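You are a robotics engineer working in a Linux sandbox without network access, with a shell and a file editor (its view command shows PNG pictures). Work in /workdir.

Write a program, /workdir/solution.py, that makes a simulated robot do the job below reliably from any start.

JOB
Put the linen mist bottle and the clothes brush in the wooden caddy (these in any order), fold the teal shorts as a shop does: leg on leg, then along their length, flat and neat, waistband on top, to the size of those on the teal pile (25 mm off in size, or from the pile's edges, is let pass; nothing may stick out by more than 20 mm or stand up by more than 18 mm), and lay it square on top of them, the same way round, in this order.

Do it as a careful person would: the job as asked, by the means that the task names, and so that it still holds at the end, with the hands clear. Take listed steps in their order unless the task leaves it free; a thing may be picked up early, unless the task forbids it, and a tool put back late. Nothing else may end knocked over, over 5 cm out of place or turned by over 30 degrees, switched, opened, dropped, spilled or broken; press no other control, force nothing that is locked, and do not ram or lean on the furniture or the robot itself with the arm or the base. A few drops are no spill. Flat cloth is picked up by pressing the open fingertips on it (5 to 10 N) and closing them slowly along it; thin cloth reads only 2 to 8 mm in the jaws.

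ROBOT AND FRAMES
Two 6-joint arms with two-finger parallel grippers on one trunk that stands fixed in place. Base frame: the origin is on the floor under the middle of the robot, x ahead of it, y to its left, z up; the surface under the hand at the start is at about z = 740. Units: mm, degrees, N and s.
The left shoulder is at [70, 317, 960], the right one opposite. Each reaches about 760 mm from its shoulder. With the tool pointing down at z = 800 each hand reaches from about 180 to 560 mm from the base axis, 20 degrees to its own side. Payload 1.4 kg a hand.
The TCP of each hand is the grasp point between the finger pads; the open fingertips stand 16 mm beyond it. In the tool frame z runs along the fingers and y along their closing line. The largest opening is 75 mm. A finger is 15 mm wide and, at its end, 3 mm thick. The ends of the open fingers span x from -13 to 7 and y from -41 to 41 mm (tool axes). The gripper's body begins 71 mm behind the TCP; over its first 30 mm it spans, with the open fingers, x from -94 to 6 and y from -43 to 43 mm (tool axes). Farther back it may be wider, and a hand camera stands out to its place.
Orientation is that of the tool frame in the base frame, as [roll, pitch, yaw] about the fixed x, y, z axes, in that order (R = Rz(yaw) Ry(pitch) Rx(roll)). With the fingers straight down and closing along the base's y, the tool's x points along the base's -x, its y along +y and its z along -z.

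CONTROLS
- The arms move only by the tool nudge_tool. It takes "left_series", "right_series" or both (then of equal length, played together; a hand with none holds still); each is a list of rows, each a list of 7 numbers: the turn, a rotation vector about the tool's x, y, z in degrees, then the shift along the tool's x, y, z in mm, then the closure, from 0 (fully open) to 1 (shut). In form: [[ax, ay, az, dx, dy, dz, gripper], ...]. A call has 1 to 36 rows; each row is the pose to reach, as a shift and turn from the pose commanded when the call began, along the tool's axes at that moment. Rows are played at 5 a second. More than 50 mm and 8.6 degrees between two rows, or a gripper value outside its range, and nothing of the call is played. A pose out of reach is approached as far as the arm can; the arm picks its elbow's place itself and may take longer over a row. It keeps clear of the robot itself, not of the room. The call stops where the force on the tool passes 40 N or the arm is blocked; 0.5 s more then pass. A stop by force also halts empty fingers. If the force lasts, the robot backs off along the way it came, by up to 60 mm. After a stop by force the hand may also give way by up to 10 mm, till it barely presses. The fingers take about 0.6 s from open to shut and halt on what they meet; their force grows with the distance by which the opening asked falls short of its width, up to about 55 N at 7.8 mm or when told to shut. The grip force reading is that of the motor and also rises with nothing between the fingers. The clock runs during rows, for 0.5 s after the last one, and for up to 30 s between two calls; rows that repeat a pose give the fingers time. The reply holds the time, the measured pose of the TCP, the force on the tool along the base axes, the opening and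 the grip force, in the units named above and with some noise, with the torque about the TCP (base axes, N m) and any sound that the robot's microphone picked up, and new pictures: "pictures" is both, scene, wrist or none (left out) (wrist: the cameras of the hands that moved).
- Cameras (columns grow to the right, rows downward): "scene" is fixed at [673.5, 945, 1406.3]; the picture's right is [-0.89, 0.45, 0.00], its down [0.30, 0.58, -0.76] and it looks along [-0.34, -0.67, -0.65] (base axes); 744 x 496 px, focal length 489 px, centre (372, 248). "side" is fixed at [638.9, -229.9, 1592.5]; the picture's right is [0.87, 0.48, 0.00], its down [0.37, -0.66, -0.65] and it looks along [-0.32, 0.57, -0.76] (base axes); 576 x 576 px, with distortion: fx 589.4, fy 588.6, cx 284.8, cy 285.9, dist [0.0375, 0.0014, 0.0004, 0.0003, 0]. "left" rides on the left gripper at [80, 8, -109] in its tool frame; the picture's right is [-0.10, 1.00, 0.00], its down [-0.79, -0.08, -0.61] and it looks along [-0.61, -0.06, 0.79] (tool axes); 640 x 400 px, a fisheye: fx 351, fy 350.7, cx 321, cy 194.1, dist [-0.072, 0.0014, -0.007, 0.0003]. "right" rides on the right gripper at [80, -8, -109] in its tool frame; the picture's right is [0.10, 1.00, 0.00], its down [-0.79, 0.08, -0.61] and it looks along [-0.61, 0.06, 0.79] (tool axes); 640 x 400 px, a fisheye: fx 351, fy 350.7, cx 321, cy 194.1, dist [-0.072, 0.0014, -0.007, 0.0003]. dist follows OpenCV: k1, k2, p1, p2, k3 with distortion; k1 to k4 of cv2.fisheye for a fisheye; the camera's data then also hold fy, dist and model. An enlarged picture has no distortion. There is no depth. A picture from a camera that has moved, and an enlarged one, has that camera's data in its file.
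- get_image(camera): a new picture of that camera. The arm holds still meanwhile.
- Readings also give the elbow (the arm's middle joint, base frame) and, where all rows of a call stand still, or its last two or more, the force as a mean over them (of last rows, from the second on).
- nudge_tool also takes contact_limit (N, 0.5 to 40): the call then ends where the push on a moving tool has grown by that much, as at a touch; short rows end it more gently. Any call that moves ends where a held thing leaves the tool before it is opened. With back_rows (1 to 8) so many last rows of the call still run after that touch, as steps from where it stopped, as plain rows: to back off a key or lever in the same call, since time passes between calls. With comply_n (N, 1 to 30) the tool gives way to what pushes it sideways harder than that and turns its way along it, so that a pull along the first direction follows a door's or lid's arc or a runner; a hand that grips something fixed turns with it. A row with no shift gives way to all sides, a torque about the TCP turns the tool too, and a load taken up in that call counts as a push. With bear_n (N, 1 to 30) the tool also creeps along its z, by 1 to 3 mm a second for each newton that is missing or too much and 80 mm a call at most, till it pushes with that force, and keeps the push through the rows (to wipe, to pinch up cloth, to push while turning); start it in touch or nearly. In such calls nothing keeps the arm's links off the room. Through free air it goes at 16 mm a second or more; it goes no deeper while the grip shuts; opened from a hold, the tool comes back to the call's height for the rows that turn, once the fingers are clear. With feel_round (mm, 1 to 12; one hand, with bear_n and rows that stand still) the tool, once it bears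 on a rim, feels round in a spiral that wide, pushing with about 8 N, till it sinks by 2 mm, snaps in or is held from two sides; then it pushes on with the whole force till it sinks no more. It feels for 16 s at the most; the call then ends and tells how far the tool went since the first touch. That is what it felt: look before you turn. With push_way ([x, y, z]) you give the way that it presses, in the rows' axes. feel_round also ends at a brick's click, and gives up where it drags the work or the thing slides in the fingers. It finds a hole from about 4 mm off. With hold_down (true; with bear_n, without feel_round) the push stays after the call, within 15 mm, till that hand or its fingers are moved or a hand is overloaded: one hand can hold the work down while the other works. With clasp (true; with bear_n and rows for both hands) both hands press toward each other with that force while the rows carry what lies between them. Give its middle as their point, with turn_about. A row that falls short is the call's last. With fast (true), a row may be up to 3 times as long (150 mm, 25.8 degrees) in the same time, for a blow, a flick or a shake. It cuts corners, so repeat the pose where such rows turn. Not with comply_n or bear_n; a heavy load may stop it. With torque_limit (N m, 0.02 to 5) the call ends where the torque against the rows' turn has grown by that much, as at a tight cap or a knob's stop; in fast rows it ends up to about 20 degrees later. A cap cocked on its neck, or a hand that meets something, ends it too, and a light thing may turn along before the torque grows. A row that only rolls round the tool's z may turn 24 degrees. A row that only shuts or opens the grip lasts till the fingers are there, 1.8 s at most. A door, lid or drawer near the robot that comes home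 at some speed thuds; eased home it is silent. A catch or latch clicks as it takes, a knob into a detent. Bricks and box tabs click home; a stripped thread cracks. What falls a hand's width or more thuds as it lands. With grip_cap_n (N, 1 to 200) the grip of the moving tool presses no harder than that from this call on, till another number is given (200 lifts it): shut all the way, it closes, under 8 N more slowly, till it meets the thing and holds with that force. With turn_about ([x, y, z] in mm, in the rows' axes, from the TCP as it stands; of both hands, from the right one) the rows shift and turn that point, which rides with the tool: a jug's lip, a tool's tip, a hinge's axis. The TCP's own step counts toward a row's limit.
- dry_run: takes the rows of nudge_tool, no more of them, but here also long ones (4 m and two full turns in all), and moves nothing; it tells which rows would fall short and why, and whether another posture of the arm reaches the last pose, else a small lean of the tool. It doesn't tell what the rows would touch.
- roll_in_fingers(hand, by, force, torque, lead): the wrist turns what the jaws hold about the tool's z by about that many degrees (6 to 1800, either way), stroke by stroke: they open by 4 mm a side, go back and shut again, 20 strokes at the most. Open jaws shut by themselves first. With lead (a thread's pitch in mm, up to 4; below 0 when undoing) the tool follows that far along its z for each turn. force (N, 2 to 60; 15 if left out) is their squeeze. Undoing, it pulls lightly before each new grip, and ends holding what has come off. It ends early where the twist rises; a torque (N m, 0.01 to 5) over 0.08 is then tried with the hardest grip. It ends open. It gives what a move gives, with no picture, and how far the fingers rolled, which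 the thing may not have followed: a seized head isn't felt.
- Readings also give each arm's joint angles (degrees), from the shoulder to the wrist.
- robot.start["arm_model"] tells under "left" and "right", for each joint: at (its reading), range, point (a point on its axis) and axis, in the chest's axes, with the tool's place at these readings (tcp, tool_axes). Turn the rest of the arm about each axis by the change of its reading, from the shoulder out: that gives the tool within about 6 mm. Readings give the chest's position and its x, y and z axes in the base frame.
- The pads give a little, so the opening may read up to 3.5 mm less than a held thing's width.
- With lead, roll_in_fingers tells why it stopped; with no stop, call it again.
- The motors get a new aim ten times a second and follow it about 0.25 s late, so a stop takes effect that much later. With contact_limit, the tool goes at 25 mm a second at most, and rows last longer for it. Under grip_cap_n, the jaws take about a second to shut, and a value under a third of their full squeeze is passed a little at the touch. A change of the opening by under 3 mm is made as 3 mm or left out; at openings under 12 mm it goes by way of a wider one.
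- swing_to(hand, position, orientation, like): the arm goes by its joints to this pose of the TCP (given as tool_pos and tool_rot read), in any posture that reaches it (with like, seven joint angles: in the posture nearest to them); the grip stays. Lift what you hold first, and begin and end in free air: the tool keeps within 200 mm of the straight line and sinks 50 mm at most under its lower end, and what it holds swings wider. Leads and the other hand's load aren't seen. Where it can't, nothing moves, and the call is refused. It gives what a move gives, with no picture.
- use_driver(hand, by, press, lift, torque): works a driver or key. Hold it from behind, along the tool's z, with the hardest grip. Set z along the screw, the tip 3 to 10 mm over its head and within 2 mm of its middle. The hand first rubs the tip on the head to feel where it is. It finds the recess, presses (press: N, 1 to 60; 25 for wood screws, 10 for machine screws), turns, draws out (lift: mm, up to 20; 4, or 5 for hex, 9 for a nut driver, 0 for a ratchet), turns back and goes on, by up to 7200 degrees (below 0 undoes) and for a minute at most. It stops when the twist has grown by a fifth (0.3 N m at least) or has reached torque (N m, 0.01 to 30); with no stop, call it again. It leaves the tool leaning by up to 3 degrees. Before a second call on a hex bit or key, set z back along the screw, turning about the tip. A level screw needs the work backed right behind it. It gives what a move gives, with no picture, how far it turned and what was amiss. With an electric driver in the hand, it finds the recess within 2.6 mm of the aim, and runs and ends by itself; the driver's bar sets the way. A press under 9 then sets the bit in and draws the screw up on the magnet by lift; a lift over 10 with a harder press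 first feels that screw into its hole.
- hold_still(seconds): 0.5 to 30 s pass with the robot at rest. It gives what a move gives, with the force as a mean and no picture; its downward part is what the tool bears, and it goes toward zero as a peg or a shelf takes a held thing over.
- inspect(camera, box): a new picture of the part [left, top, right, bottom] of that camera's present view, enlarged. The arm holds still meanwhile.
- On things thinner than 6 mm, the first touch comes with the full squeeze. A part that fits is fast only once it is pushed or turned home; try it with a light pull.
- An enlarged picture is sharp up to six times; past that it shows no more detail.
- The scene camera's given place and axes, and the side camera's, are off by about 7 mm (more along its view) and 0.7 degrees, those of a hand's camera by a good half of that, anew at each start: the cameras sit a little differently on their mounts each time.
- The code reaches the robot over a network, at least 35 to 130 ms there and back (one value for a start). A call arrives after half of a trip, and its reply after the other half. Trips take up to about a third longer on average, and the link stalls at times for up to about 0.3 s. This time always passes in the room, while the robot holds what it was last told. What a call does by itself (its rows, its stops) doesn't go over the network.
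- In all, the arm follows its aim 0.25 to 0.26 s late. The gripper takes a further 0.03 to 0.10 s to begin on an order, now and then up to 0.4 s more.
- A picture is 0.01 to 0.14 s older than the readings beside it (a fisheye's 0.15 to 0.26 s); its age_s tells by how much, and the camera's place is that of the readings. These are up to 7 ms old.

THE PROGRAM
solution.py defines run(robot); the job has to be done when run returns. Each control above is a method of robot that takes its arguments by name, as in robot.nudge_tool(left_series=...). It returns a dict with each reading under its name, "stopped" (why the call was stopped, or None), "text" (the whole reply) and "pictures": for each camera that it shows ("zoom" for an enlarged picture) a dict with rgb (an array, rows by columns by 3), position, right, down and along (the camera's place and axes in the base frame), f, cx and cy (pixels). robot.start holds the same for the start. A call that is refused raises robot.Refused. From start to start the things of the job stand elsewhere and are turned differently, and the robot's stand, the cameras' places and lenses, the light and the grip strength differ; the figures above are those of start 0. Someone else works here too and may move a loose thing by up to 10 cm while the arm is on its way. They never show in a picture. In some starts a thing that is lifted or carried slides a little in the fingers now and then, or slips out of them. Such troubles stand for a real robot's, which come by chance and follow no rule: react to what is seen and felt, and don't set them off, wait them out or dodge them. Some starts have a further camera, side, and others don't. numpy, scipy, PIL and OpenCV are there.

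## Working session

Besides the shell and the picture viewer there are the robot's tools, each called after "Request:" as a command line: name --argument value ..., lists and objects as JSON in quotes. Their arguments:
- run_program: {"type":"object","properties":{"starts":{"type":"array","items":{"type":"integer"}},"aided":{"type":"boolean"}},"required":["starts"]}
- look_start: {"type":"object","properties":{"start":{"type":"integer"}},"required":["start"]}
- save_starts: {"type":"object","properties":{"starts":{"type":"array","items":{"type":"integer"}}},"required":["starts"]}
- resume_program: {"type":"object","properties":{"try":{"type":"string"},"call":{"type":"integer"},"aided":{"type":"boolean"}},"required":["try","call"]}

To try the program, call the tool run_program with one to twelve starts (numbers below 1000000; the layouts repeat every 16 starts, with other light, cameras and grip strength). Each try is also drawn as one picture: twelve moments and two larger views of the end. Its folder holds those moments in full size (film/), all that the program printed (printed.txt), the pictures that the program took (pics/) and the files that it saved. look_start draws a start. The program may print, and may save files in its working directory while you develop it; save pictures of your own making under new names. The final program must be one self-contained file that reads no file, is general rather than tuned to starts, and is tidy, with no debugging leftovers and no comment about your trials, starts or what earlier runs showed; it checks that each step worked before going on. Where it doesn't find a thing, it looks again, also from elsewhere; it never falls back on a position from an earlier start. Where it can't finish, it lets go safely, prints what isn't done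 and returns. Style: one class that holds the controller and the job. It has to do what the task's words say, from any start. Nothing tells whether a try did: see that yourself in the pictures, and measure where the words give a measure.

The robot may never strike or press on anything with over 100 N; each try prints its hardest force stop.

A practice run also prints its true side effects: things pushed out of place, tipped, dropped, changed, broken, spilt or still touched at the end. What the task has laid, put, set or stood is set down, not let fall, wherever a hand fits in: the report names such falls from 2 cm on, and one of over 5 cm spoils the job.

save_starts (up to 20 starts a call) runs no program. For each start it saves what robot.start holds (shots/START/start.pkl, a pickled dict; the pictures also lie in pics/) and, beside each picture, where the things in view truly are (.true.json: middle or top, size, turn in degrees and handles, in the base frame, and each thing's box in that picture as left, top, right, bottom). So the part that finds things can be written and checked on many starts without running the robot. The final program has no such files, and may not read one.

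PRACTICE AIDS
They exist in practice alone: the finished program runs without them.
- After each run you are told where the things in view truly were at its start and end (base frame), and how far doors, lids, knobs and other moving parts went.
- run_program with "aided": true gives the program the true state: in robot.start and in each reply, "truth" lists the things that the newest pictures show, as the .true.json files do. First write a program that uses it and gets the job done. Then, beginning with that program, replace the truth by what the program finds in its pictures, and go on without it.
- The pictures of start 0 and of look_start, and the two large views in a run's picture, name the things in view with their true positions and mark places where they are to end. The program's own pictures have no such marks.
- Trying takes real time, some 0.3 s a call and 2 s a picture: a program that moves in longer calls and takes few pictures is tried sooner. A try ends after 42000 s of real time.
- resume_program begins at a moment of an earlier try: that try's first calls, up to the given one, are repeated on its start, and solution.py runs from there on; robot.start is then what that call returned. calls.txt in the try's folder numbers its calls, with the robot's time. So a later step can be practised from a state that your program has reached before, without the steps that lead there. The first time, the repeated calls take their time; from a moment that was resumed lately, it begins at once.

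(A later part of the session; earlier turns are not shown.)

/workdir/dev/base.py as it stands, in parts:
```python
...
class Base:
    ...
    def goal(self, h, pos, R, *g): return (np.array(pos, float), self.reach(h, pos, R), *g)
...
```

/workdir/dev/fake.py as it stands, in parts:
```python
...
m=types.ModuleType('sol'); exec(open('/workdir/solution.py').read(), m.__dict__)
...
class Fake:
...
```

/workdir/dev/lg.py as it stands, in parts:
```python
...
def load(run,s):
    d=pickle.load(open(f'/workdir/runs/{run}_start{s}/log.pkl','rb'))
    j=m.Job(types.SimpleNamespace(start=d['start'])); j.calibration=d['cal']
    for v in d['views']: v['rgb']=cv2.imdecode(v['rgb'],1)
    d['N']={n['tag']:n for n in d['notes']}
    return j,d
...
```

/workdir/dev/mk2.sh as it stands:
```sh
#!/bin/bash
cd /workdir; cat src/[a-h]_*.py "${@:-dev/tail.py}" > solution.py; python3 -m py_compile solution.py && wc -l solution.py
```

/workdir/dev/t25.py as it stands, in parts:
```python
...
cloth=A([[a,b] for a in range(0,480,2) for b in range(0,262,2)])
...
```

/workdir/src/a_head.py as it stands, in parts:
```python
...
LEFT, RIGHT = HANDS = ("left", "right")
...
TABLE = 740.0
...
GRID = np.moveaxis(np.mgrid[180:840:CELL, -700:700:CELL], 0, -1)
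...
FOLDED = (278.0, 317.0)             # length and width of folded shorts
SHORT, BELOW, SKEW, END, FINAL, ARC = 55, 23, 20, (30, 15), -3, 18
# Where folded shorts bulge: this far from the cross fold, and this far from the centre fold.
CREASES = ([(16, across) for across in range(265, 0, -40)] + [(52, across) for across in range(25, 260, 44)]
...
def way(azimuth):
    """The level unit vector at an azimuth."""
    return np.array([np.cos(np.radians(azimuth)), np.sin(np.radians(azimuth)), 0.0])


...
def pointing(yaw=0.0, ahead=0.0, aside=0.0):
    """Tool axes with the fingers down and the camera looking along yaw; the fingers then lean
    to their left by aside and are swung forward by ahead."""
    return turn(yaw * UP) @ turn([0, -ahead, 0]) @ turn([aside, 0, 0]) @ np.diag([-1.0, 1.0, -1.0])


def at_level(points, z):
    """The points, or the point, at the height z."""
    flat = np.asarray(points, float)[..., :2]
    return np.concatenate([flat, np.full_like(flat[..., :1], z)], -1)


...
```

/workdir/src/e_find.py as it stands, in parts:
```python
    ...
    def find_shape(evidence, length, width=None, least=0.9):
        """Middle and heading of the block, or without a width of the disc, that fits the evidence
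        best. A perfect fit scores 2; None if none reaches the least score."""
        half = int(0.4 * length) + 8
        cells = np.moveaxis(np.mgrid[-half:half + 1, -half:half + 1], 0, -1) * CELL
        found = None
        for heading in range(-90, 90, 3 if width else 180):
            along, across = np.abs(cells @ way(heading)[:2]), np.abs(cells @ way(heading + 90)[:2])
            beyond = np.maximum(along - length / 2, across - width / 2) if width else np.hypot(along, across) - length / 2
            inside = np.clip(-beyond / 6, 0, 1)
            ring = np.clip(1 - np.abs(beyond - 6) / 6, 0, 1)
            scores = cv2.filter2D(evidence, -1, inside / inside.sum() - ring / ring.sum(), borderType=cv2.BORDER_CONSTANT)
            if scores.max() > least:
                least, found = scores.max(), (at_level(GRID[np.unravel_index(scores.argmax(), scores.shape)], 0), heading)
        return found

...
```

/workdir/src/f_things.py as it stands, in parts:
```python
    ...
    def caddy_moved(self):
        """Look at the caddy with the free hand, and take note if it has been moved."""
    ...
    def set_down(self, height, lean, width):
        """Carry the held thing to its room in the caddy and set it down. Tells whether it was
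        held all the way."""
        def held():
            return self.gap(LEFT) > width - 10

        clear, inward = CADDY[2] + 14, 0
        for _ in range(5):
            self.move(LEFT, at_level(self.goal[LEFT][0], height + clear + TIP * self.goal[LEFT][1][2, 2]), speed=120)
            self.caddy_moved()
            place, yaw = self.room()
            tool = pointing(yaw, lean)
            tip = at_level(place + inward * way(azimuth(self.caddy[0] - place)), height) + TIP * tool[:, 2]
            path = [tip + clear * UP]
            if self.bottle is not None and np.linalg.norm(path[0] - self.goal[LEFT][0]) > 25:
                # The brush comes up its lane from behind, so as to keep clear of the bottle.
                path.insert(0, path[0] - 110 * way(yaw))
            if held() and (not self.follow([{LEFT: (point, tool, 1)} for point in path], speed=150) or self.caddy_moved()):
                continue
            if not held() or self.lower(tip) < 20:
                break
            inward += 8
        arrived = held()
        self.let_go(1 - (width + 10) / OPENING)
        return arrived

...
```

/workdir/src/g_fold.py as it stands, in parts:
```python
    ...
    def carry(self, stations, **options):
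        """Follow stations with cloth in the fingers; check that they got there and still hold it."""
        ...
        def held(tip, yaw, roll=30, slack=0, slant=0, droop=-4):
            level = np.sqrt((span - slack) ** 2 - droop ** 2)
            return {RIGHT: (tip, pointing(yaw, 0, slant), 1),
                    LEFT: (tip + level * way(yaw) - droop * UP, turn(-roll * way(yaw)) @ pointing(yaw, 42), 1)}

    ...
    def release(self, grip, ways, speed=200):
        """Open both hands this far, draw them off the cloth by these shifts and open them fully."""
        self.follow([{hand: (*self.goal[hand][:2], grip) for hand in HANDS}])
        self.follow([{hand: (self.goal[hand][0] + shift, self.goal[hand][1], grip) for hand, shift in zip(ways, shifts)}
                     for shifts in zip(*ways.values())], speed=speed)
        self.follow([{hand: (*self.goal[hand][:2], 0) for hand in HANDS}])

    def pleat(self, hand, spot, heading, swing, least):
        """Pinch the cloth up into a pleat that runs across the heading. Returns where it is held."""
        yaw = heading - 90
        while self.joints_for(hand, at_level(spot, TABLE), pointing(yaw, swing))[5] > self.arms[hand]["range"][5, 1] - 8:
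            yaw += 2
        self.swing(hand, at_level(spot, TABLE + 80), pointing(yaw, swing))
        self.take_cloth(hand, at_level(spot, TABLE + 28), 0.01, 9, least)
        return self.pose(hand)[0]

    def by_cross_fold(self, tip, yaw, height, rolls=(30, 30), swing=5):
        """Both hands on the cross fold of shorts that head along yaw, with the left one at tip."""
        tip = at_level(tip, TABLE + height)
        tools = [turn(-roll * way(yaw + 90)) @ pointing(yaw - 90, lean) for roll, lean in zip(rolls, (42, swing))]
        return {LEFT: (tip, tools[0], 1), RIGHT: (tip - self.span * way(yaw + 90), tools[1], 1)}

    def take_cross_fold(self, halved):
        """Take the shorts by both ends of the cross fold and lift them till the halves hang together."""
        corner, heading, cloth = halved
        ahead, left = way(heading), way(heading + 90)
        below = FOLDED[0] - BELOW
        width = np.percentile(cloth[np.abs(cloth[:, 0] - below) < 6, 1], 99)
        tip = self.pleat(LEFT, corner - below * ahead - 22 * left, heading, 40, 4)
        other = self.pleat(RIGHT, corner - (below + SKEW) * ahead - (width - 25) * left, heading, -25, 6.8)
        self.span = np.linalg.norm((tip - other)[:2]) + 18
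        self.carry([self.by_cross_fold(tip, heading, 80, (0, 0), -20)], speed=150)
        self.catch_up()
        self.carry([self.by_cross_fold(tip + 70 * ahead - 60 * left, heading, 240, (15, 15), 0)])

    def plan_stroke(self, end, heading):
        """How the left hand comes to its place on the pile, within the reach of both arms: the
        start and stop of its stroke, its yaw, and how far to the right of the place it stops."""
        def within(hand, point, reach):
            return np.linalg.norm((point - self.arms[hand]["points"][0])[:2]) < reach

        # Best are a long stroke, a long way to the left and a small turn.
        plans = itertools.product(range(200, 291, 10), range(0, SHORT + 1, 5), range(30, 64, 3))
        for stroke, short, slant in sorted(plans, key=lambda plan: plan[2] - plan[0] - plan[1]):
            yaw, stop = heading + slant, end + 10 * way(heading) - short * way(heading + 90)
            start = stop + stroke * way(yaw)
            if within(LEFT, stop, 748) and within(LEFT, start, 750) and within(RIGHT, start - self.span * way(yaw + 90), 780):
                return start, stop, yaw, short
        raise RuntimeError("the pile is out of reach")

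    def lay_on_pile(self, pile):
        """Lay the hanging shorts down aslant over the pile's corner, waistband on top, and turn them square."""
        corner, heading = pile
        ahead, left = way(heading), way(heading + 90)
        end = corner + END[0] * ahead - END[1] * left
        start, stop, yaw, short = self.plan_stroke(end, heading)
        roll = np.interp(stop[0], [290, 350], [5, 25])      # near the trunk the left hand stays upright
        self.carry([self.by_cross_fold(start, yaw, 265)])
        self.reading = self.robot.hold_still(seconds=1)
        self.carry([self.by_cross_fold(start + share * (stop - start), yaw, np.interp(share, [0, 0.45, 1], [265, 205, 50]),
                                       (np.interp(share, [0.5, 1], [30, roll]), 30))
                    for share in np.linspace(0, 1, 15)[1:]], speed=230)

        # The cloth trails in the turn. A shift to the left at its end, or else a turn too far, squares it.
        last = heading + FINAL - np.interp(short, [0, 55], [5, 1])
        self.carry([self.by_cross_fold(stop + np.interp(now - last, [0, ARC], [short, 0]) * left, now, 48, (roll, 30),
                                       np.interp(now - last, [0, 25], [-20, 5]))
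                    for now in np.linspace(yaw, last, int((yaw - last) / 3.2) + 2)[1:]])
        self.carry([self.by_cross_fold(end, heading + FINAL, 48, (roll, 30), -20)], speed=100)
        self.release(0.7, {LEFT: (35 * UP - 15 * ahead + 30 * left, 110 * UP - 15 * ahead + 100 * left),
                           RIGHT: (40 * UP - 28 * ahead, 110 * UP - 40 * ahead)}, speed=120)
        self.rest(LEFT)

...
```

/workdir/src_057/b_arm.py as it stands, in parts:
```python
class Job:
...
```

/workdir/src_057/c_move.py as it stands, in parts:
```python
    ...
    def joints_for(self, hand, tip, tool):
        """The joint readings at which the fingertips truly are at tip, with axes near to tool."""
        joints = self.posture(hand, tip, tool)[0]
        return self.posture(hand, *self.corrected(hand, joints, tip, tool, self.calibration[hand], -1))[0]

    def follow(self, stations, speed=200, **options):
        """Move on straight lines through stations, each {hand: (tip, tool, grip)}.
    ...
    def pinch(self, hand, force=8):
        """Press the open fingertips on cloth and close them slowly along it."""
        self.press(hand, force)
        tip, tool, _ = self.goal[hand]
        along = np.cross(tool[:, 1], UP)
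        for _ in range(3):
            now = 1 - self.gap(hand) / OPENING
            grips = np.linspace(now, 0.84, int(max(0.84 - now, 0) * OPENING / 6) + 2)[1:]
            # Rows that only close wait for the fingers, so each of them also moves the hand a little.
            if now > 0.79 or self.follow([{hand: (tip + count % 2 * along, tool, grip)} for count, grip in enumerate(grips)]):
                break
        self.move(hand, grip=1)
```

```bash
cd /workdir && for r in 056 057 058 060; do for d in runs/${r}_start*; do echo -n "$d: "; grep -E "pinched" $d/log.txt | awk '{printf "%s %s %s/%s (%.1f); ", $2,$3,$4,$5,$4+0.035*$5}'; echo; done; done 2>/dev/null | tail -45
```

```text
runs/056_start0: 
runs/056_start1: 
runs/056_start12: 
runs/056_start14: 
runs/056_start2: 
runs/056_start3: 
runs/056_start4: 
runs/056_start5: 
runs/056_start7: 
runs/056_start9: 
runs/057_start0: 
runs/057_start1: 
runs/057_start10: 
runs/057_start12: 
runs/057_start14: 
runs/057_start2: 
runs/057_start3: 
runs/057_start4: 
runs/057_start5: 
runs/057_start7: 
runs/057_start9: 
runs/058_start48: left 8 3.1/54.9 (5.0); left 8 8.2/34.2 (9.4); left 9 8.2/42.2 (9.7); right 9 7.1/31.8 (8.2); 
runs/058_start49: left 8 3.0/14.2 (3.5); left 10 3.6/13.2 (4.1); left 8 5.0/57.8 (7.0); left 9 7.9/45.1 (9.5); right 9 6.9/31.4 (8.0); 
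runs/058_start50: left 8 6.2/21.1 (6.9); left 8 5.2/52.9 (7.1); left 9 7.4/30.0 (8.5); right 9 6.7/26.4 (7.6); 
runs/058_start51: left 8 4.0/58.0 (6.0); left 8 5.6/39.0 (7.0); left 9 8.1/57.5 (10.1); right 9 5.9/42.7 (7.4); 
runs/058_start54: left 8 3.6/51.4 (5.4); left 8 4.8/50.6 (6.6); left 9 6.8/30.8 (7.9); right 9 6.6/33.3 (7.8); 
runs/058_start56: left 8 3.5/56.1 (5.5); left 8 5.3/56.1 (7.3); left 9 7.7/22.9 (8.5); right 9 5.1/55.7 (7.0); 
runs/058_start57: left 8 4.2/52.4 (6.0); left 8 5.0/52.9 (6.9); left 9 8.7/52.5 (10.5); right 9 6.2/33.2 (7.4); 
runs/058_start58: left 8 3.2/56.8 (5.2); left 8 4.7/57.2 (6.7); left 9 7.7/30.2 (8.8); right 9 6.2/56.6 (8.2); 
runs/058_start59: left 8 4.0/56.6 (6.0); left 8 5.0/57.0 (7.0); left 9 8.7/56.5 (10.7); right 9 6.8/32.7 (7.9); 
runs/058_start61: left 8 3.9/59.6 (6.0); left 8 4.5/59.7 (6.6); left 9 7.5/45.3 (9.1); right 9 6.3/28.8 (7.3); 
runs/058_start62: left 8 2.8/22.1 (3.6); left 10 3.9/59.5 (6.0); left 8 5.9/25.3 (6.8); left 9 9.0/42.1 (10.5); right 9 6.4/33.8 (7.6); 
runs/058_start63: left 8 4.1/53.0 (6.0); left 8 4.8/52.9 (6.7); left 9 8.3/39.7 (9.7); right 9 7.0/30.0 (8.1); 
runs/060_start80: left 8 6.3/17.5 (6.9); left 8 4.8/55.1 (6.7); left 9 4.6/55.2 (6.5); right 9 8.0/24.6 (8.9); 
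runs/060_start81: left 8 4.0/57.8 (6.0); left 8 5.3/39.9 (6.7); left 9 9.3/57.9 (11.3); right 9 7.2/25.7 (8.1); 
runs/060_start83: left 8 6.2/19.3 (6.9); left 8 4.9/58.3 (6.9); left 9 8.4/43.3 (9.9); right 9 6.8/34.0 (8.0); 
runs/060_start84: left 8 5.0/14.2 (5.5); left 8 5.0/58.1 (7.0); left 9 8.1/48.6 (9.8); right 9 7.7/27.5 (8.7); 
runs/060_start85: left 8 4.1/52.6 (5.9); left 8 5.1/53.2 (7.0); left 9 7.8/46.6 (9.4); right 9 6.7/32.4 (7.8); 
runs/060_start86: left 8 3.6/12.8 (4.0); left 8 5.0/51.1 (6.8); left 9 8.4/38.8 (9.8); right 9 7.0/32.7 (8.1); 
runs/060_start87: left 8 3.5/57.8 (5.5); left 8 5.5/41.8 (7.0); left 9 8.7/43.4 (10.2); right 9 6.7/28.3 (7.7); 
runs/060_start92: left 8 6.1/19.3 (6.8); left 8 5.2/54.2 (7.1); left 9 8.1/43.1 (9.6); right 9 7.5/25.2 (8.4); 
runs/060_start94: left 8 3.7/60.0 (5.8); left 8 4.8/59.8 (6.9); left 9 8.5/60.1 (10.6); right 9 6.5/32.0 (7.6); 
```

```bash
cd /workdir && cp -r src src_060 && python3 - <<'EOF'
import re
def sub(path, old, new):
    s = open(path).read()
    assert s.count(old) == 1, (path, old, s.count(old))
    open(path, 'w').write(s.replace(old, new))

sub('src/a_head.py', "SHORT, BELOW, SKEW, END, FINAL, ARC = 55, 23, 20, (30, 15), -3, 18\n",
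"""CROSS_FOLD = {LEFT: 255.0, RIGHT: 274.0}    # the hands take it this far below the waist's edge
PLEAT = 6.8                         # the thickness of a pleat that holds both legs
ON_PILE = (32.0, 17.0, -2.3)        # the left hand ends this far ahead and right of the pile's corner, so turned
SIDESTEP = 55                       # it comes there from up to this far to the right
""")
g = 'src/g_fold.py'
sub(g, """    def pleat(self, hand, spot, heading, swing, least):
        \"\"\"Pinch the cloth up into a pleat that runs across the heading. Returns where it is held.\"\"\"
        yaw = heading - 90
        while self.joints_for(hand, at_level(spot, TABLE), pointing(yaw, swing))[5] > self.arms[hand]["range"][5, 1] - 8:
""", """    def pleat(self, hand, spot, heading, swing):
        \"\"\"Pinch the cloth up into a pleat that runs across the heading. Returns where it is held.\"\"\"
        yaw, wrist_limit = heading - 90, self.arms[hand]["range"][5, 1] - 8
        while self.joints_for(hand, at_level(spot, TABLE), pointing(yaw, swing))[5] > wrist_limit:
""")
sub(g, "0.01, 9, least)", "0.01, 9, PLEAT)")
sub(g, """        below = FOLDED[0] - BELOW
        width = np.percentile(cloth[np.abs(cloth[:, 0] - below) < 6, 1], 99)
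        tip = self.pleat(LEFT, corner - below * ahead - 22 * left, heading, 40, 4)
        other = self.pleat(RIGHT, corner - (below + SKEW) * ahead - (width - 25) * left, heading, -25, 6.8)
""", """        width = np.percentile(cloth[np.abs(cloth[:, 0] - CROSS_FOLD[LEFT]) < 6, 1], 99)
        tip = self.pleat(LEFT, corner - CROSS_FOLD[LEFT] * ahead - 22 * left, heading, 40)
        other = self.pleat(RIGHT, corner - CROSS_FOLD[RIGHT] * ahead - (width - 25) * left, heading, -25)
""")
sub(g, "range(0, SHORT + 1, 5)", "range(0, SIDESTEP + 1, 5)")
sub(g, """            if within(LEFT, stop, 748) and within(LEFT, start, 750) and within(RIGHT, start - self.span * way(yaw + 90), 780):
""", """            if (within(LEFT, stop, 748) and within(LEFT, start, 750)
                    and within(RIGHT, start - self.span * way(yaw + 90), 780)):
""")
sub(g, "end = corner + END[0] * ahead - END[1] * left\n", "end, square = corner + ON_PILE[0] * ahead - ON_PILE[1] * left, heading + ON_PILE[2]\n")
sub(g, """        self.carry([self.by_cross_fold(start + share * (stop - start), yaw, np.interp(share, [0, 0.45, 1], [265, 205, 50]),
                                       (np.interp(share, [0.5, 1], [30, roll]), 30))
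""", """        self.carry([self.by_cross_fold(start + share * (stop - start), yaw,
                                       np.interp(share, [0, 0.45, 1], [265, 205, 50]),
                                       (np.interp(share, [0.5, 1], [30, roll]), 30))
""")
sub(g, "last = heading + FINAL - np.interp(short, [0, 55], [5, 1])", "last = square - np.interp(short, [0, SIDESTEP], [5, 1])")
sub(g, """[0, ARC], [short, 0]) * left, now, 48, (roll, 30),
                                       np.interp(now - last, [0, 25], [-20, 5]))""", """[0, 18], [short, 0]) * left, now, 48,
                                       (roll, 30), np.interp(now - last, [0, 25], [-20, 5]))""")
sub(g, "self.by_cross_fold(end, heading + FINAL, 48,", "self.by_cross_fold(end, square, 48,")
sub(g, """        \"\"\"Lay the hanging shorts down aslant over the pile's corner, waistband on top, and turn them square.\"\"\"
""", """        \"\"\"Lay the hanging shorts aslant over the pile's corner, waistband on top, and turn them square.\"\"\"
""")
sub(g, """        self.follow([{hand: (self.goal[hand][0] + shift, self.goal[hand][1], grip) for hand, shift in zip(ways, shifts)}
                     for shifts in zip(*ways.values())], speed=speed)""", """        self.follow([{hand: (self.goal[hand][0] + shift, self.goal[hand][1], grip)
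                      for hand, shift in zip(ways, shifts)} for shifts in zip(*ways.values())], speed=speed)""")
sub('src/c_move.py', """            # Rows that only close wait for the fingers, so each of them also moves the hand a little.
            if now > 0.79 or self.follow([{hand: (tip + count % 2 * along, tool, grip)} for count, grip in enumerate(grips)]):
""", """            # Rows that only close wait for the fingers, so each of them also moves the hand a little.
            closing = [{hand: (tip + count % 2 * along, tool, grip)} for count, grip in enumerate(grips)]
            if now > 0.79 or self.follow(closing):
""")
sub('src/e_find.py', """            beyond = np.maximum(along - length / 2, across - width / 2) if width else np.hypot(along, across) - length / 2
            inside = np.clip(-beyond / 6, 0, 1)
            ring = np.clip(1 - np.abs(beyond - 6) / 6, 0, 1)
            scores = cv2.filter2D(evidence, -1, inside / inside.sum() - ring / ring.sum(), borderType=cv2.BORDER_CONSTANT)
            if scores.max() > least:
                least, found = scores.max(), (at_level(GRID[np.unravel_index(scores.argmax(), scores.shape)], 0), heading)
""", """            beyond = (np.maximum(along - length / 2, across - width / 2) if width
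                      else np.hypot(along, across) - length / 2)
            inside = np.clip(-beyond / 6, 0, 1)
            ring = np.clip(1 - np.abs(beyond - 6) / 6, 0, 1)
            pattern = inside / inside.sum() - ring / ring.sum()
            scores = cv2.filter2D(evidence, -1, pattern, borderType=cv2.BORDER_CONSTANT)
            if scores.max() > least:
                least = scores.max()
                found = at_level(GRID[np.unravel_index(scores.argmax(), scores.shape)], 0), heading
""")
sub('src/f_things.py', """            if held() and (not self.follow([{LEFT: (point, tool, 1)} for point in path], speed=150) or self.caddy_moved()):
""", """            stations = [{LEFT: (point, tool, 1)} for point in path]
            if held() and (not self.follow(stations, speed=150) or self.caddy_moved()):
""")
EOF
cat src/[a-h]_*.py > /tmp/final.py; awk 'length>120{print FILENAME": "FNR": "length}' src/*.py; python3 -m pyflakes /tmp/final.py 2>&1 | head; grep -n -B3 -A1 "# ----" /tmp/final.py | cat -s | head -80; cat dev/t25.py | head -60
```

```text
python3.13: No module named pyflakes
128-        self.caddy = self.watched = None    # its middle and heading; those as the right hand sees them
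129-        self.bottle = None                  # where it stands in the caddy
130-
131:    # ---- the arms' geometry ----
132-
--
210-                              self.calibration[hand])
211-
212-
213:    # ---- moving ----
214-
--
311-                break
312-        self.move(hand, grip=1)
313-
314:    # ---- the hand cameras ----
315-
--
487-        slopes = np.concatenate([slope * (hand == view["hand"]) for hand in HANDS], -1)
488-        return points, normals / np.linalg.norm(normals, axis=1, keepdims=True), slopes, 0.7 / down ** 2
489-
490:    # ---- finding things ----
491-
--
617-        return ndimage.binary_erosion(differs, iterations=4).any()
618-
619-
620:    # ---- the bottle and the brush ----
621-
--
773-            put = self.pick_up(views, find, middle, pointing(yaw, lean), width) and self.set_down(height, lean, width)
774-        raise RuntimeError(f"the {thing} is not in the caddy")
775-
776:    # ---- the shorts ----
777-
--
961-        self.move(RIGHT, at_level(spot, TABLE + 160))
962-        self.move(RIGHT, grip=0)
963-
964:    # ---- the job ----
965-
from fake import *
from t20 import chain
A=np.array
j=job(); j.gap=lambda h:max(8,j.reading[h+'_finger_gap']); j.robot.get_image=lambda **k:None
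def note(tag,*h):
    j.notes.append(dict(tag=tag)); a,b=(chain(j,h,*j.goal[h][:2])[0] for h in m.HANDS)
    if tag=='hang2': print('   ',tag,*[m.turn_vector(j.goal[h][1].T @ j.pose(h)[1]).round().astype(int) for h in m.HANDS],round(np.linalg.norm(a[:,None]-b,axis=-1).min()))
j.note=note
cloth=A([[a,b] for a in range(0,480,2) for b in range(0,262,2)])
for s in (0,14,2):
    j.take_cross_fold((A([720,328,0.]),-1,cloth)); j.lay_on_pile(pile(s)[:2])
```

```bash
cd /workdir && sed -i '1{/^$/d}' src/c_move.py src/f_things.py && printf '\n' >/dev/null; cat src/[a-h]_*.py > /tmp/final.py; grep -n -B2 "# ---- moving\|# ---- the bottle" /tmp/final.py; grep -H "MOVED" runs/0[3-6]*/log.txt | grep -v "stowed" | awk '{print $1,$3,$4,$5,$6,$7,$8,$9,$10,$11,$12,$13,$14,$15,$16}' | grep -i "caddy\|folded" | head -20; echo; grep -H "pick find.*False\|set False\|cloth moved True" runs/0[3-6]*/log.txt | cut -c1-120
```

```text
210-                              self.calibration[hand])
211-
212:    # ---- moving ----
--
616-        return ndimage.binary_erosion(differs, iterations=4).any()
617-
618:    # ---- the bottle and the brush ----
runs/041_start20/log.txt: 96 wooden caddy [556. 512. 746.] [568. 513. 746.] -115.0 None   
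runs/041_start20/log.txt: 101 wooden caddy [568. 513. 746.] [581. 516. 746.] -116.0 None   
runs/041_start20/log.txt: 104 wooden caddy [581. 516. 746.] [589. 521. 746.] -111.0 None   
runs/041_start20/log.txt: 120 wooden caddy [600. 537. 746.] [604. 546. 746.] -106.0 None   
runs/041_start20/log.txt: 126 wooden caddy [604. 546. 746.] [608. 553. 746.] -105.0 None   
runs/041_start31/log.txt: 96 wooden caddy [517. 520. 746.] [526. 528. 746.] -115.0 None   
runs/041_start31/log.txt: 104 wooden caddy [529. 532. 746.] [533. 543. 746.] -112.0 None   
runs/041_start31/log.txt: 118 wooden caddy [534. 547. 746.] [540. 557. 746.] -111.0 None   
runs/041_start31/log.txt: 126 wooden caddy [541. 561. 746.] [544. 569. 746.] -109.0 None   
runs/042_start46/log.txt: 206 folded teal shorts [ 564. -398. 764.] [ 561. -406. 764.] -104.0 0
runs/058_start48/log.txt: 210 folded teal shorts [ 556. -411. 764.] [ 550. -414. 748.] -102.0 0
runs/058_start48/log.txt: 212 folded teal shorts [ 550. -414. 748.] [ 556. -411. 764.] -100.0 0
runs/058_start48/log.txt: 275 folded teal shorts [ 556. -411. 764.] [ 550. -414. 748.] -102.0 0
runs/058_start48/log.txt: 278 folded teal shorts [ 550. -414. 748.] [ 556. -411. 764.] -100.0 0
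runs/058_start49/log.txt: 323 folded teal shorts [ 463. -418. 764.] [ 460. -425. 748.] -83.0 0
runs/058_start49/log.txt: 329 folded teal shorts [ 460. -425. 748.] [ 463. -418. 764.] -80.0 0
runs/058_start50/log.txt: 276 folded teal shorts [ 404. -412. 764.] [ 399. -423. 748.] -87.0 0
runs/058_start50/log.txt: 279 folded teal shorts [ 399. -423. 748.] [ 404. -412. 764.] -85.0 0
runs/058_start51/log.txt: 295 folded teal shorts [ 581. -428. 764.] [ 577. -437. 748.] -86.0 0
runs/058_start51/log.txt: 298 folded teal shorts [ 577. -437. 748.] [ 581. -428. 764.] -83.0 0

runs/058_start49/log.txt:   set False (array([526., 524.,   0.]), 36) None
runs/058_start49/log.txt:   set False (array([526., 522.,   0.]), 36) [540. 568.   0.]
runs/058_start51/log.txt:   pick find_brush [284. 558. 761.] False
```

```bash
cd /workdir && cd dev && python3 t25.py 2>&1 | tail -20; cd ..; cat > dev/var.py <<'EOF'

EOF
dev/mk2.sh dev/tail.py; ls runs | tail -3; ls runs/058_start49 | head -20
```

```text
   pinched left 9 8 0.0
   pinched right 9 8 0.1
plan [ 474. -251.    0.] -10 60 290 55 span 230
    hang2 [ -4 -18   1] [-44 -49  -3] 233
   pinched left 9 8 0.0
   pinched right 9 8 0.1
plan [ 505. -228.    0.] -18 60 250 55 span 230
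    hang2 [ -9 -25   1] [-47 -42   1] 250
   pinched left 9 8 0.0
   pinched right 9 8 0.1
plan [ 282. -281.    0.] 6 30 290 55 span 230
    hang2 [-2 -8  0] [-12 -11   2] 240
1158 solution.py
060_start87
060_start92
060_start94
calls.txt
film
film.png
log.pkl
log.txt
pics
printed.txt
solution.py
```

```bash
cd /workdir && ls shots 2>/dev/null | tr '\n' ' '; cat dev/fake.py | head -70; cat dev/t15.py | head -30
```

```text
0 1 10 11 12 13 14 15 2 3 4 5 6 7 8 9 import pickle, types, time, sys, numpy as np
from scipy.spatial.transform import Rotation as Rot
m=types.ModuleType('sol'); exec(open('/workdir/solution.py').read(), m.__dict__)
PILES={0:(556,-411,-10),1:(463,-418,10),2:(405,-412,6),3:(581,-428,7),4:(560,-382,14),5:(497,-414,-9),9:(457,-409,12),13:(528,-407,4),14:(564,-398,-18)}
def pile(s):
    c=PILES[s]; return (np.array([c[0],c[1],0])-139*m.way(c[2])+158.5*m.way(c[2]+90),c[2],278,317)
class Fake:
    Refused=KeyError
    def __init__(s):
        s.start=pickle.load(open('/workdir/shots/4/start.pkl','rb')); s.r=dict(s.start); s.r['stopped']=None; s.rows=[]; s.j=None
    def put(s,h,p,R):
        s.r[h+'_tool_pos']=p; s.r[h+'_tool_rot']=Rot.from_matrix(R).as_euler('xyz',degrees=True)
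        s.r[h+'_joint angles']=np.insert(s.j.solve(h,p+16*R[:,2],R,15)[0],2,0)
    def swing_to(s,hand,position,orientation,like): s.put(hand,np.array(position),Rot.from_euler('xyz',orientation,degrees=True).as_matrix()); s.r['t']+=1.5; return dict(s.r)
    def hold_still(s,seconds): s.r["t"]+=seconds; return dict(s.r)
    def nudge_tool(s,**k):
        for h in m.HANDS:
            if h+'_series' in k:
                a=np.array([[0]*7]+k[h+'_series']); assert len(a)<=37
                assert np.linalg.norm(np.diff(a[:,3:6],axis=0),axis=1).max()<=(150 if k.get("fast") else 50),a
                Rs=Rot.from_rotvec(a[:,:3],degrees=True); assert np.degrees((Rs[:-1].inv()*Rs[1:]).magnitude()).max()<8.6
                R=Rot.from_euler('xyz',s.r[h+'_tool_rot'],degrees=True).as_matrix()
                s.put(h,s.r[h+'_tool_pos']+R@a[-1,3:6],R@Rs[-1].as_matrix()); s.r[h+'_finger_gap']=75*(1-a[-1,6]); n=len(a)-1
        s.r['t']+=.5+n/5
        return dict(s.r)
def job():
    f=Fake(); j=m.Dev(f); f.j=j; j.view=lambda h:None; return j
if __name__=='__main__':
    j=job(); A=np.array; t=time.process_time()
    j.fold_leg_on_leg((0,A([216,100,0.]),A([404,100,0.]),A([690,100,0.]),0))
    cloth=A([[a,b] for a in range(0,480,2) for b in range(0,274,2)])
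    for s in (2,14):
        j.fold_onto_pile((A([730,266,0.]),0,cloth),pile(s))
    j.flatten(pile(14)); print(time.process_time()-t)
from fake import *
PILES.update({6:(537,-400,2),7:(429,-401,-9),8:(499,-414,6),10:(402,-417,-3),12:(528,-382,7)})
j=job()
for s in sorted(PILES):
    c,h=pile(s)[:2]; print(s,end=' ')
    try: j.plan_stroke(c+30*m.way(h)-15*m.way(h+90),h,228)
    except RuntimeError as e: print(e)
```

```bash
cd /workdir && python3 - <<'EOF'
import pickle,glob,numpy as np
seen={}
for p in sorted(glob.glob('runs/05[68]_start*/log.pkl')+glob.glob('runs/060_start*/log.pkl')+glob.glob('runs/04[123]_start*/log.pkl')):
    s=int(p.split('start')[1].split('/')[0]); k=s%16
    if k in seen: continue
    try: d=pickle.load(open(p,'rb'))
    except Exception as e: print(p,e); continue
    t={}
    for x in d['start'].get('truth') or []: t.setdefault(x['name'],[]).append(x)
    for n in d['notes']:
        for a,b in n['truth'].items(): t.setdefault(a,b)
    seen[k]=(s,t)
for k in sorted(seen):
    s,t=seen[k]; out=[f'{k:2d}({s})']
    for n in t:
        x=max(t[n],key=lambda x:x.get('centre',x.get('top',[0,0,0]))[2]); c=x.get('centre',x.get('top'))
        if n=='teal shorts': c=np.mean(x['own_corners'],0); out.append(f"shorts {c[:2].round().astype(int)} neck{np.round(x['neck'][:2]).astype(int)}")
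        else: out.append(f"{n.split()[0][:4]}{n.split()[-1][:4]} {np.round(c[:2]).astype(int)} {x.get('yaw')}")
    print(out[0],*sorted(out[1:]))
EOF
```

```text
 0(32) clotbrus [378 565] -31.0 foldshor [ 556 -411] -100.0 linebott [353 447] -89.0 shorts [460  99] neck[700 100] woodcadd [592 499] -76.0
 1(33) clotbrus [329 539] -16.0 foldshor [ 463 -418] -80.0 linebott [310 467] -114.0 shorts [460  99] neck[700 100] woodcadd [531 526] -54.0
 2(18) clotbrus [392 534] 22.0 foldshor [ 405 -412] -84.0 linebott [288 453] -79.0 shorts [460  99] neck[700 100] woodcadd [581 505] -92.0
 3(19) clotbrus [284 559] 7.0 foldshor [ 581 -428] -83.0 linebott [280 467] -96.0 shorts [460  99] neck[700 100] woodcadd [535 512] -124.0
 4(20) clotbrus [377 578] 20.0 foldshor [ 560 -382] -76.0 linebott [400 465] -82.0 shorts [460  99] neck[700 100] woodcadd [556 512] -114.0
 5(21) clotbrus [263 469] -16.0 foldshor [ 497 -414] -99.0 linebott [456 432] -91.0 shorts [460  99] neck[700 100] woodcadd [592 512] -68.0
 6(54) clotbrus [351 554] -26.0 foldshor [ 537 -400] -88.0 linebott [367 472] -84.0 shorts [460  99] neck[700 100] woodcadd [576 516] -61.0
 7(23) clotbrus [266 544] -46.0 foldshor [ 429 -401] -99.0 linebott [301 455] -109.0 shorts [460  99] neck[700 100] woodcadd [526 516] -63.0
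 8(24) clotbrus [321 576] -43.0 foldshor [ 499 -414] -84.0 linebott [395 433] -83.0 shorts [460  99] neck[700 100] woodcadd [598 467] -67.0
 9(9) clotbrus [281 529] -15.0 foldshor [ 457 -409] -78.0 linebott [380 464] -88.0 shorts [460  99] neck[700 100] woodcadd [541 495] -97.0
10(26) clotbrus [302 542] -45.0 foldshor [ 402 -417] -93.0 linebott [427 440] -110.0 shorts [460  99] neck[700 100] woodcadd [591 494] -106.0
11(59) clotbrus [393 604] 18.0 foldshor [ 428 -436] -91.0 linebott [393 449] -67.0 shorts [460  99] neck[700 100] woodcadd [559 512] -94.0
12(12) clotbrus [363 571] -24.0 foldshor [ 528 -382] -83.0 linebott [367 458] -115.0 shorts [460  99] neck[700 100] woodcadd [535 533] -56.0
13(61) clotbrus [367 457] -45.0 foldshor [ 528 -407] -86.0 linebott [261 470] -123.0 shorts [460  99] neck[700 100] woodcadd [535 484] -84.0
14(46) clotbrus [352 582] 23.0 foldshor [ 564 -398] -108.0 linebott [365 466] -116.0 shorts [460  99] neck[700 100] woodcadd [563 515] -88.0
15(31) clotbrus [351 569] -3.0 foldshor [ 479 -392] -93.0 linebott [345 469] -97.0 shorts [460  99] neck[700 100] woodcadd [517 520] -114.0
```

```bash
cd /workdir/dev && cat > t31.py <<'EOF'
from fake import *
f=Fake(); j=m.Job(f); j.span=228
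for y in (-380,-410,-440):
    print('y',y)
    for h in (-20,-12,-4,4,12,20):
        out=[]
        for x in (390,450,520,560,580,600):
            c=np.array([x,y,0.])-139*m.way(h)+158.5*m.way(h+90); end=c+m.ON_PILE[0]*m.way(h)-m.ON_PILE[1]*m.way(h+90)
            try: a,b,yaw,short=j.plan_stroke(end,h); out.append(f"{yaw-h:2.0f}/{np.linalg.norm(a-b):.0f}/{short:2d} r{np.linalg.norm((end-j.arms['left']['points'][0])[:2]):.0f}")
            except RuntimeError: out.append(f"--------- r{np.linalg.norm((end-j.arms['left']['points'][0])[:2]):.0f}")
        print(f'{h:4d}',*out,sep='  ')
EOF
python3 t31.py
```

```text
y -380
 -20  33/290/55 r581  45/290/55 r612  57/290/55 r653  60/250/55 r679  63/220/55 r692  --------- r706
 -12  30/290/55 r579  36/290/55 r607  48/290/55 r646  54/270/55 r671  54/240/55 r684  57/210/55 r697
  -4  30/290/55 r580  30/290/55 r607  39/290/55 r644  45/290/55 r667  57/270/55 r679  54/240/55 r692
   4  30/290/55 r587  30/290/55 r611  30/290/55 r645  36/290/55 r667  39/280/55 r679  60/280/55 r691
  12  30/290/55 r597  30/290/55 r619  30/290/55 r651  30/290/55 r672  33/290/55 r683  48/290/50 r695
  20  30/290/55 r611  30/290/55 r632  30/290/55 r661  30/290/55 r681  30/290/55 r692  30/290/40 r703
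y -410
 -20  39/290/55 r608  48/290/55 r637  60/290/55 r677  63/240/50 r702  63/200/20 r715  --------- r728
 -12  30/290/55 r606  39/290/55 r633  51/290/55 r671  63/280/55 r694  57/240/50 r707  60/210/30 r720
  -4  30/290/55 r608  30/290/55 r633  42/290/55 r669  48/290/55 r691  63/280/50 r703  57/240/30 r715
   4  30/290/55 r615  30/290/55 r638  33/290/55 r671  39/290/55 r692  48/290/45 r703  63/290/30 r715
  12  30/290/55 r625  30/290/55 r647  30/290/55 r677  30/290/45 r698  33/290/35 r708  45/290/25 r719
  20  30/290/55 r640  30/290/55 r659  30/290/55 r688  30/290/35 r707  30/290/25 r717  30/290/15 r728
y -440
 -20  42/290/55 r635  51/290/55 r663  63/290/55 r701  63/220/ 0 r725  --------- r738  --------- r751
 -12  33/290/55 r633  42/290/55 r659  54/290/55 r695  60/270/30 r718  60/230/15 r730  --------- r743
  -4  30/290/55 r636  33/290/55 r660  45/290/55 r694  48/290/30 r716  57/270/15 r727  51/230/ 0 r739
   4  30/290/55 r643  30/290/55 r665  36/290/50 r697  39/290/25 r717  45/290/15 r728  63/290/ 0 r740
  12  30/290/55 r654  30/290/55 r674  30/290/40 r704  30/290/20 r723  33/290/10 r734  39/290/ 0 r744
  20  30/290/55 r669  30/290/55 r687  30/290/30 r715  30/290/10 r733  30/290/ 0 r743  --------- r753
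```

```bash
cd /workdir && sed -i 's/itertools.product(range(200, 291, 10)/itertools.product(range(150, 291, 10)/' src/g_fold.py && dev/mk2.sh dev/tail.py && cd dev && python3 t31.py | grep -c -- "------"
```

```text
1158 solution.py
4
```

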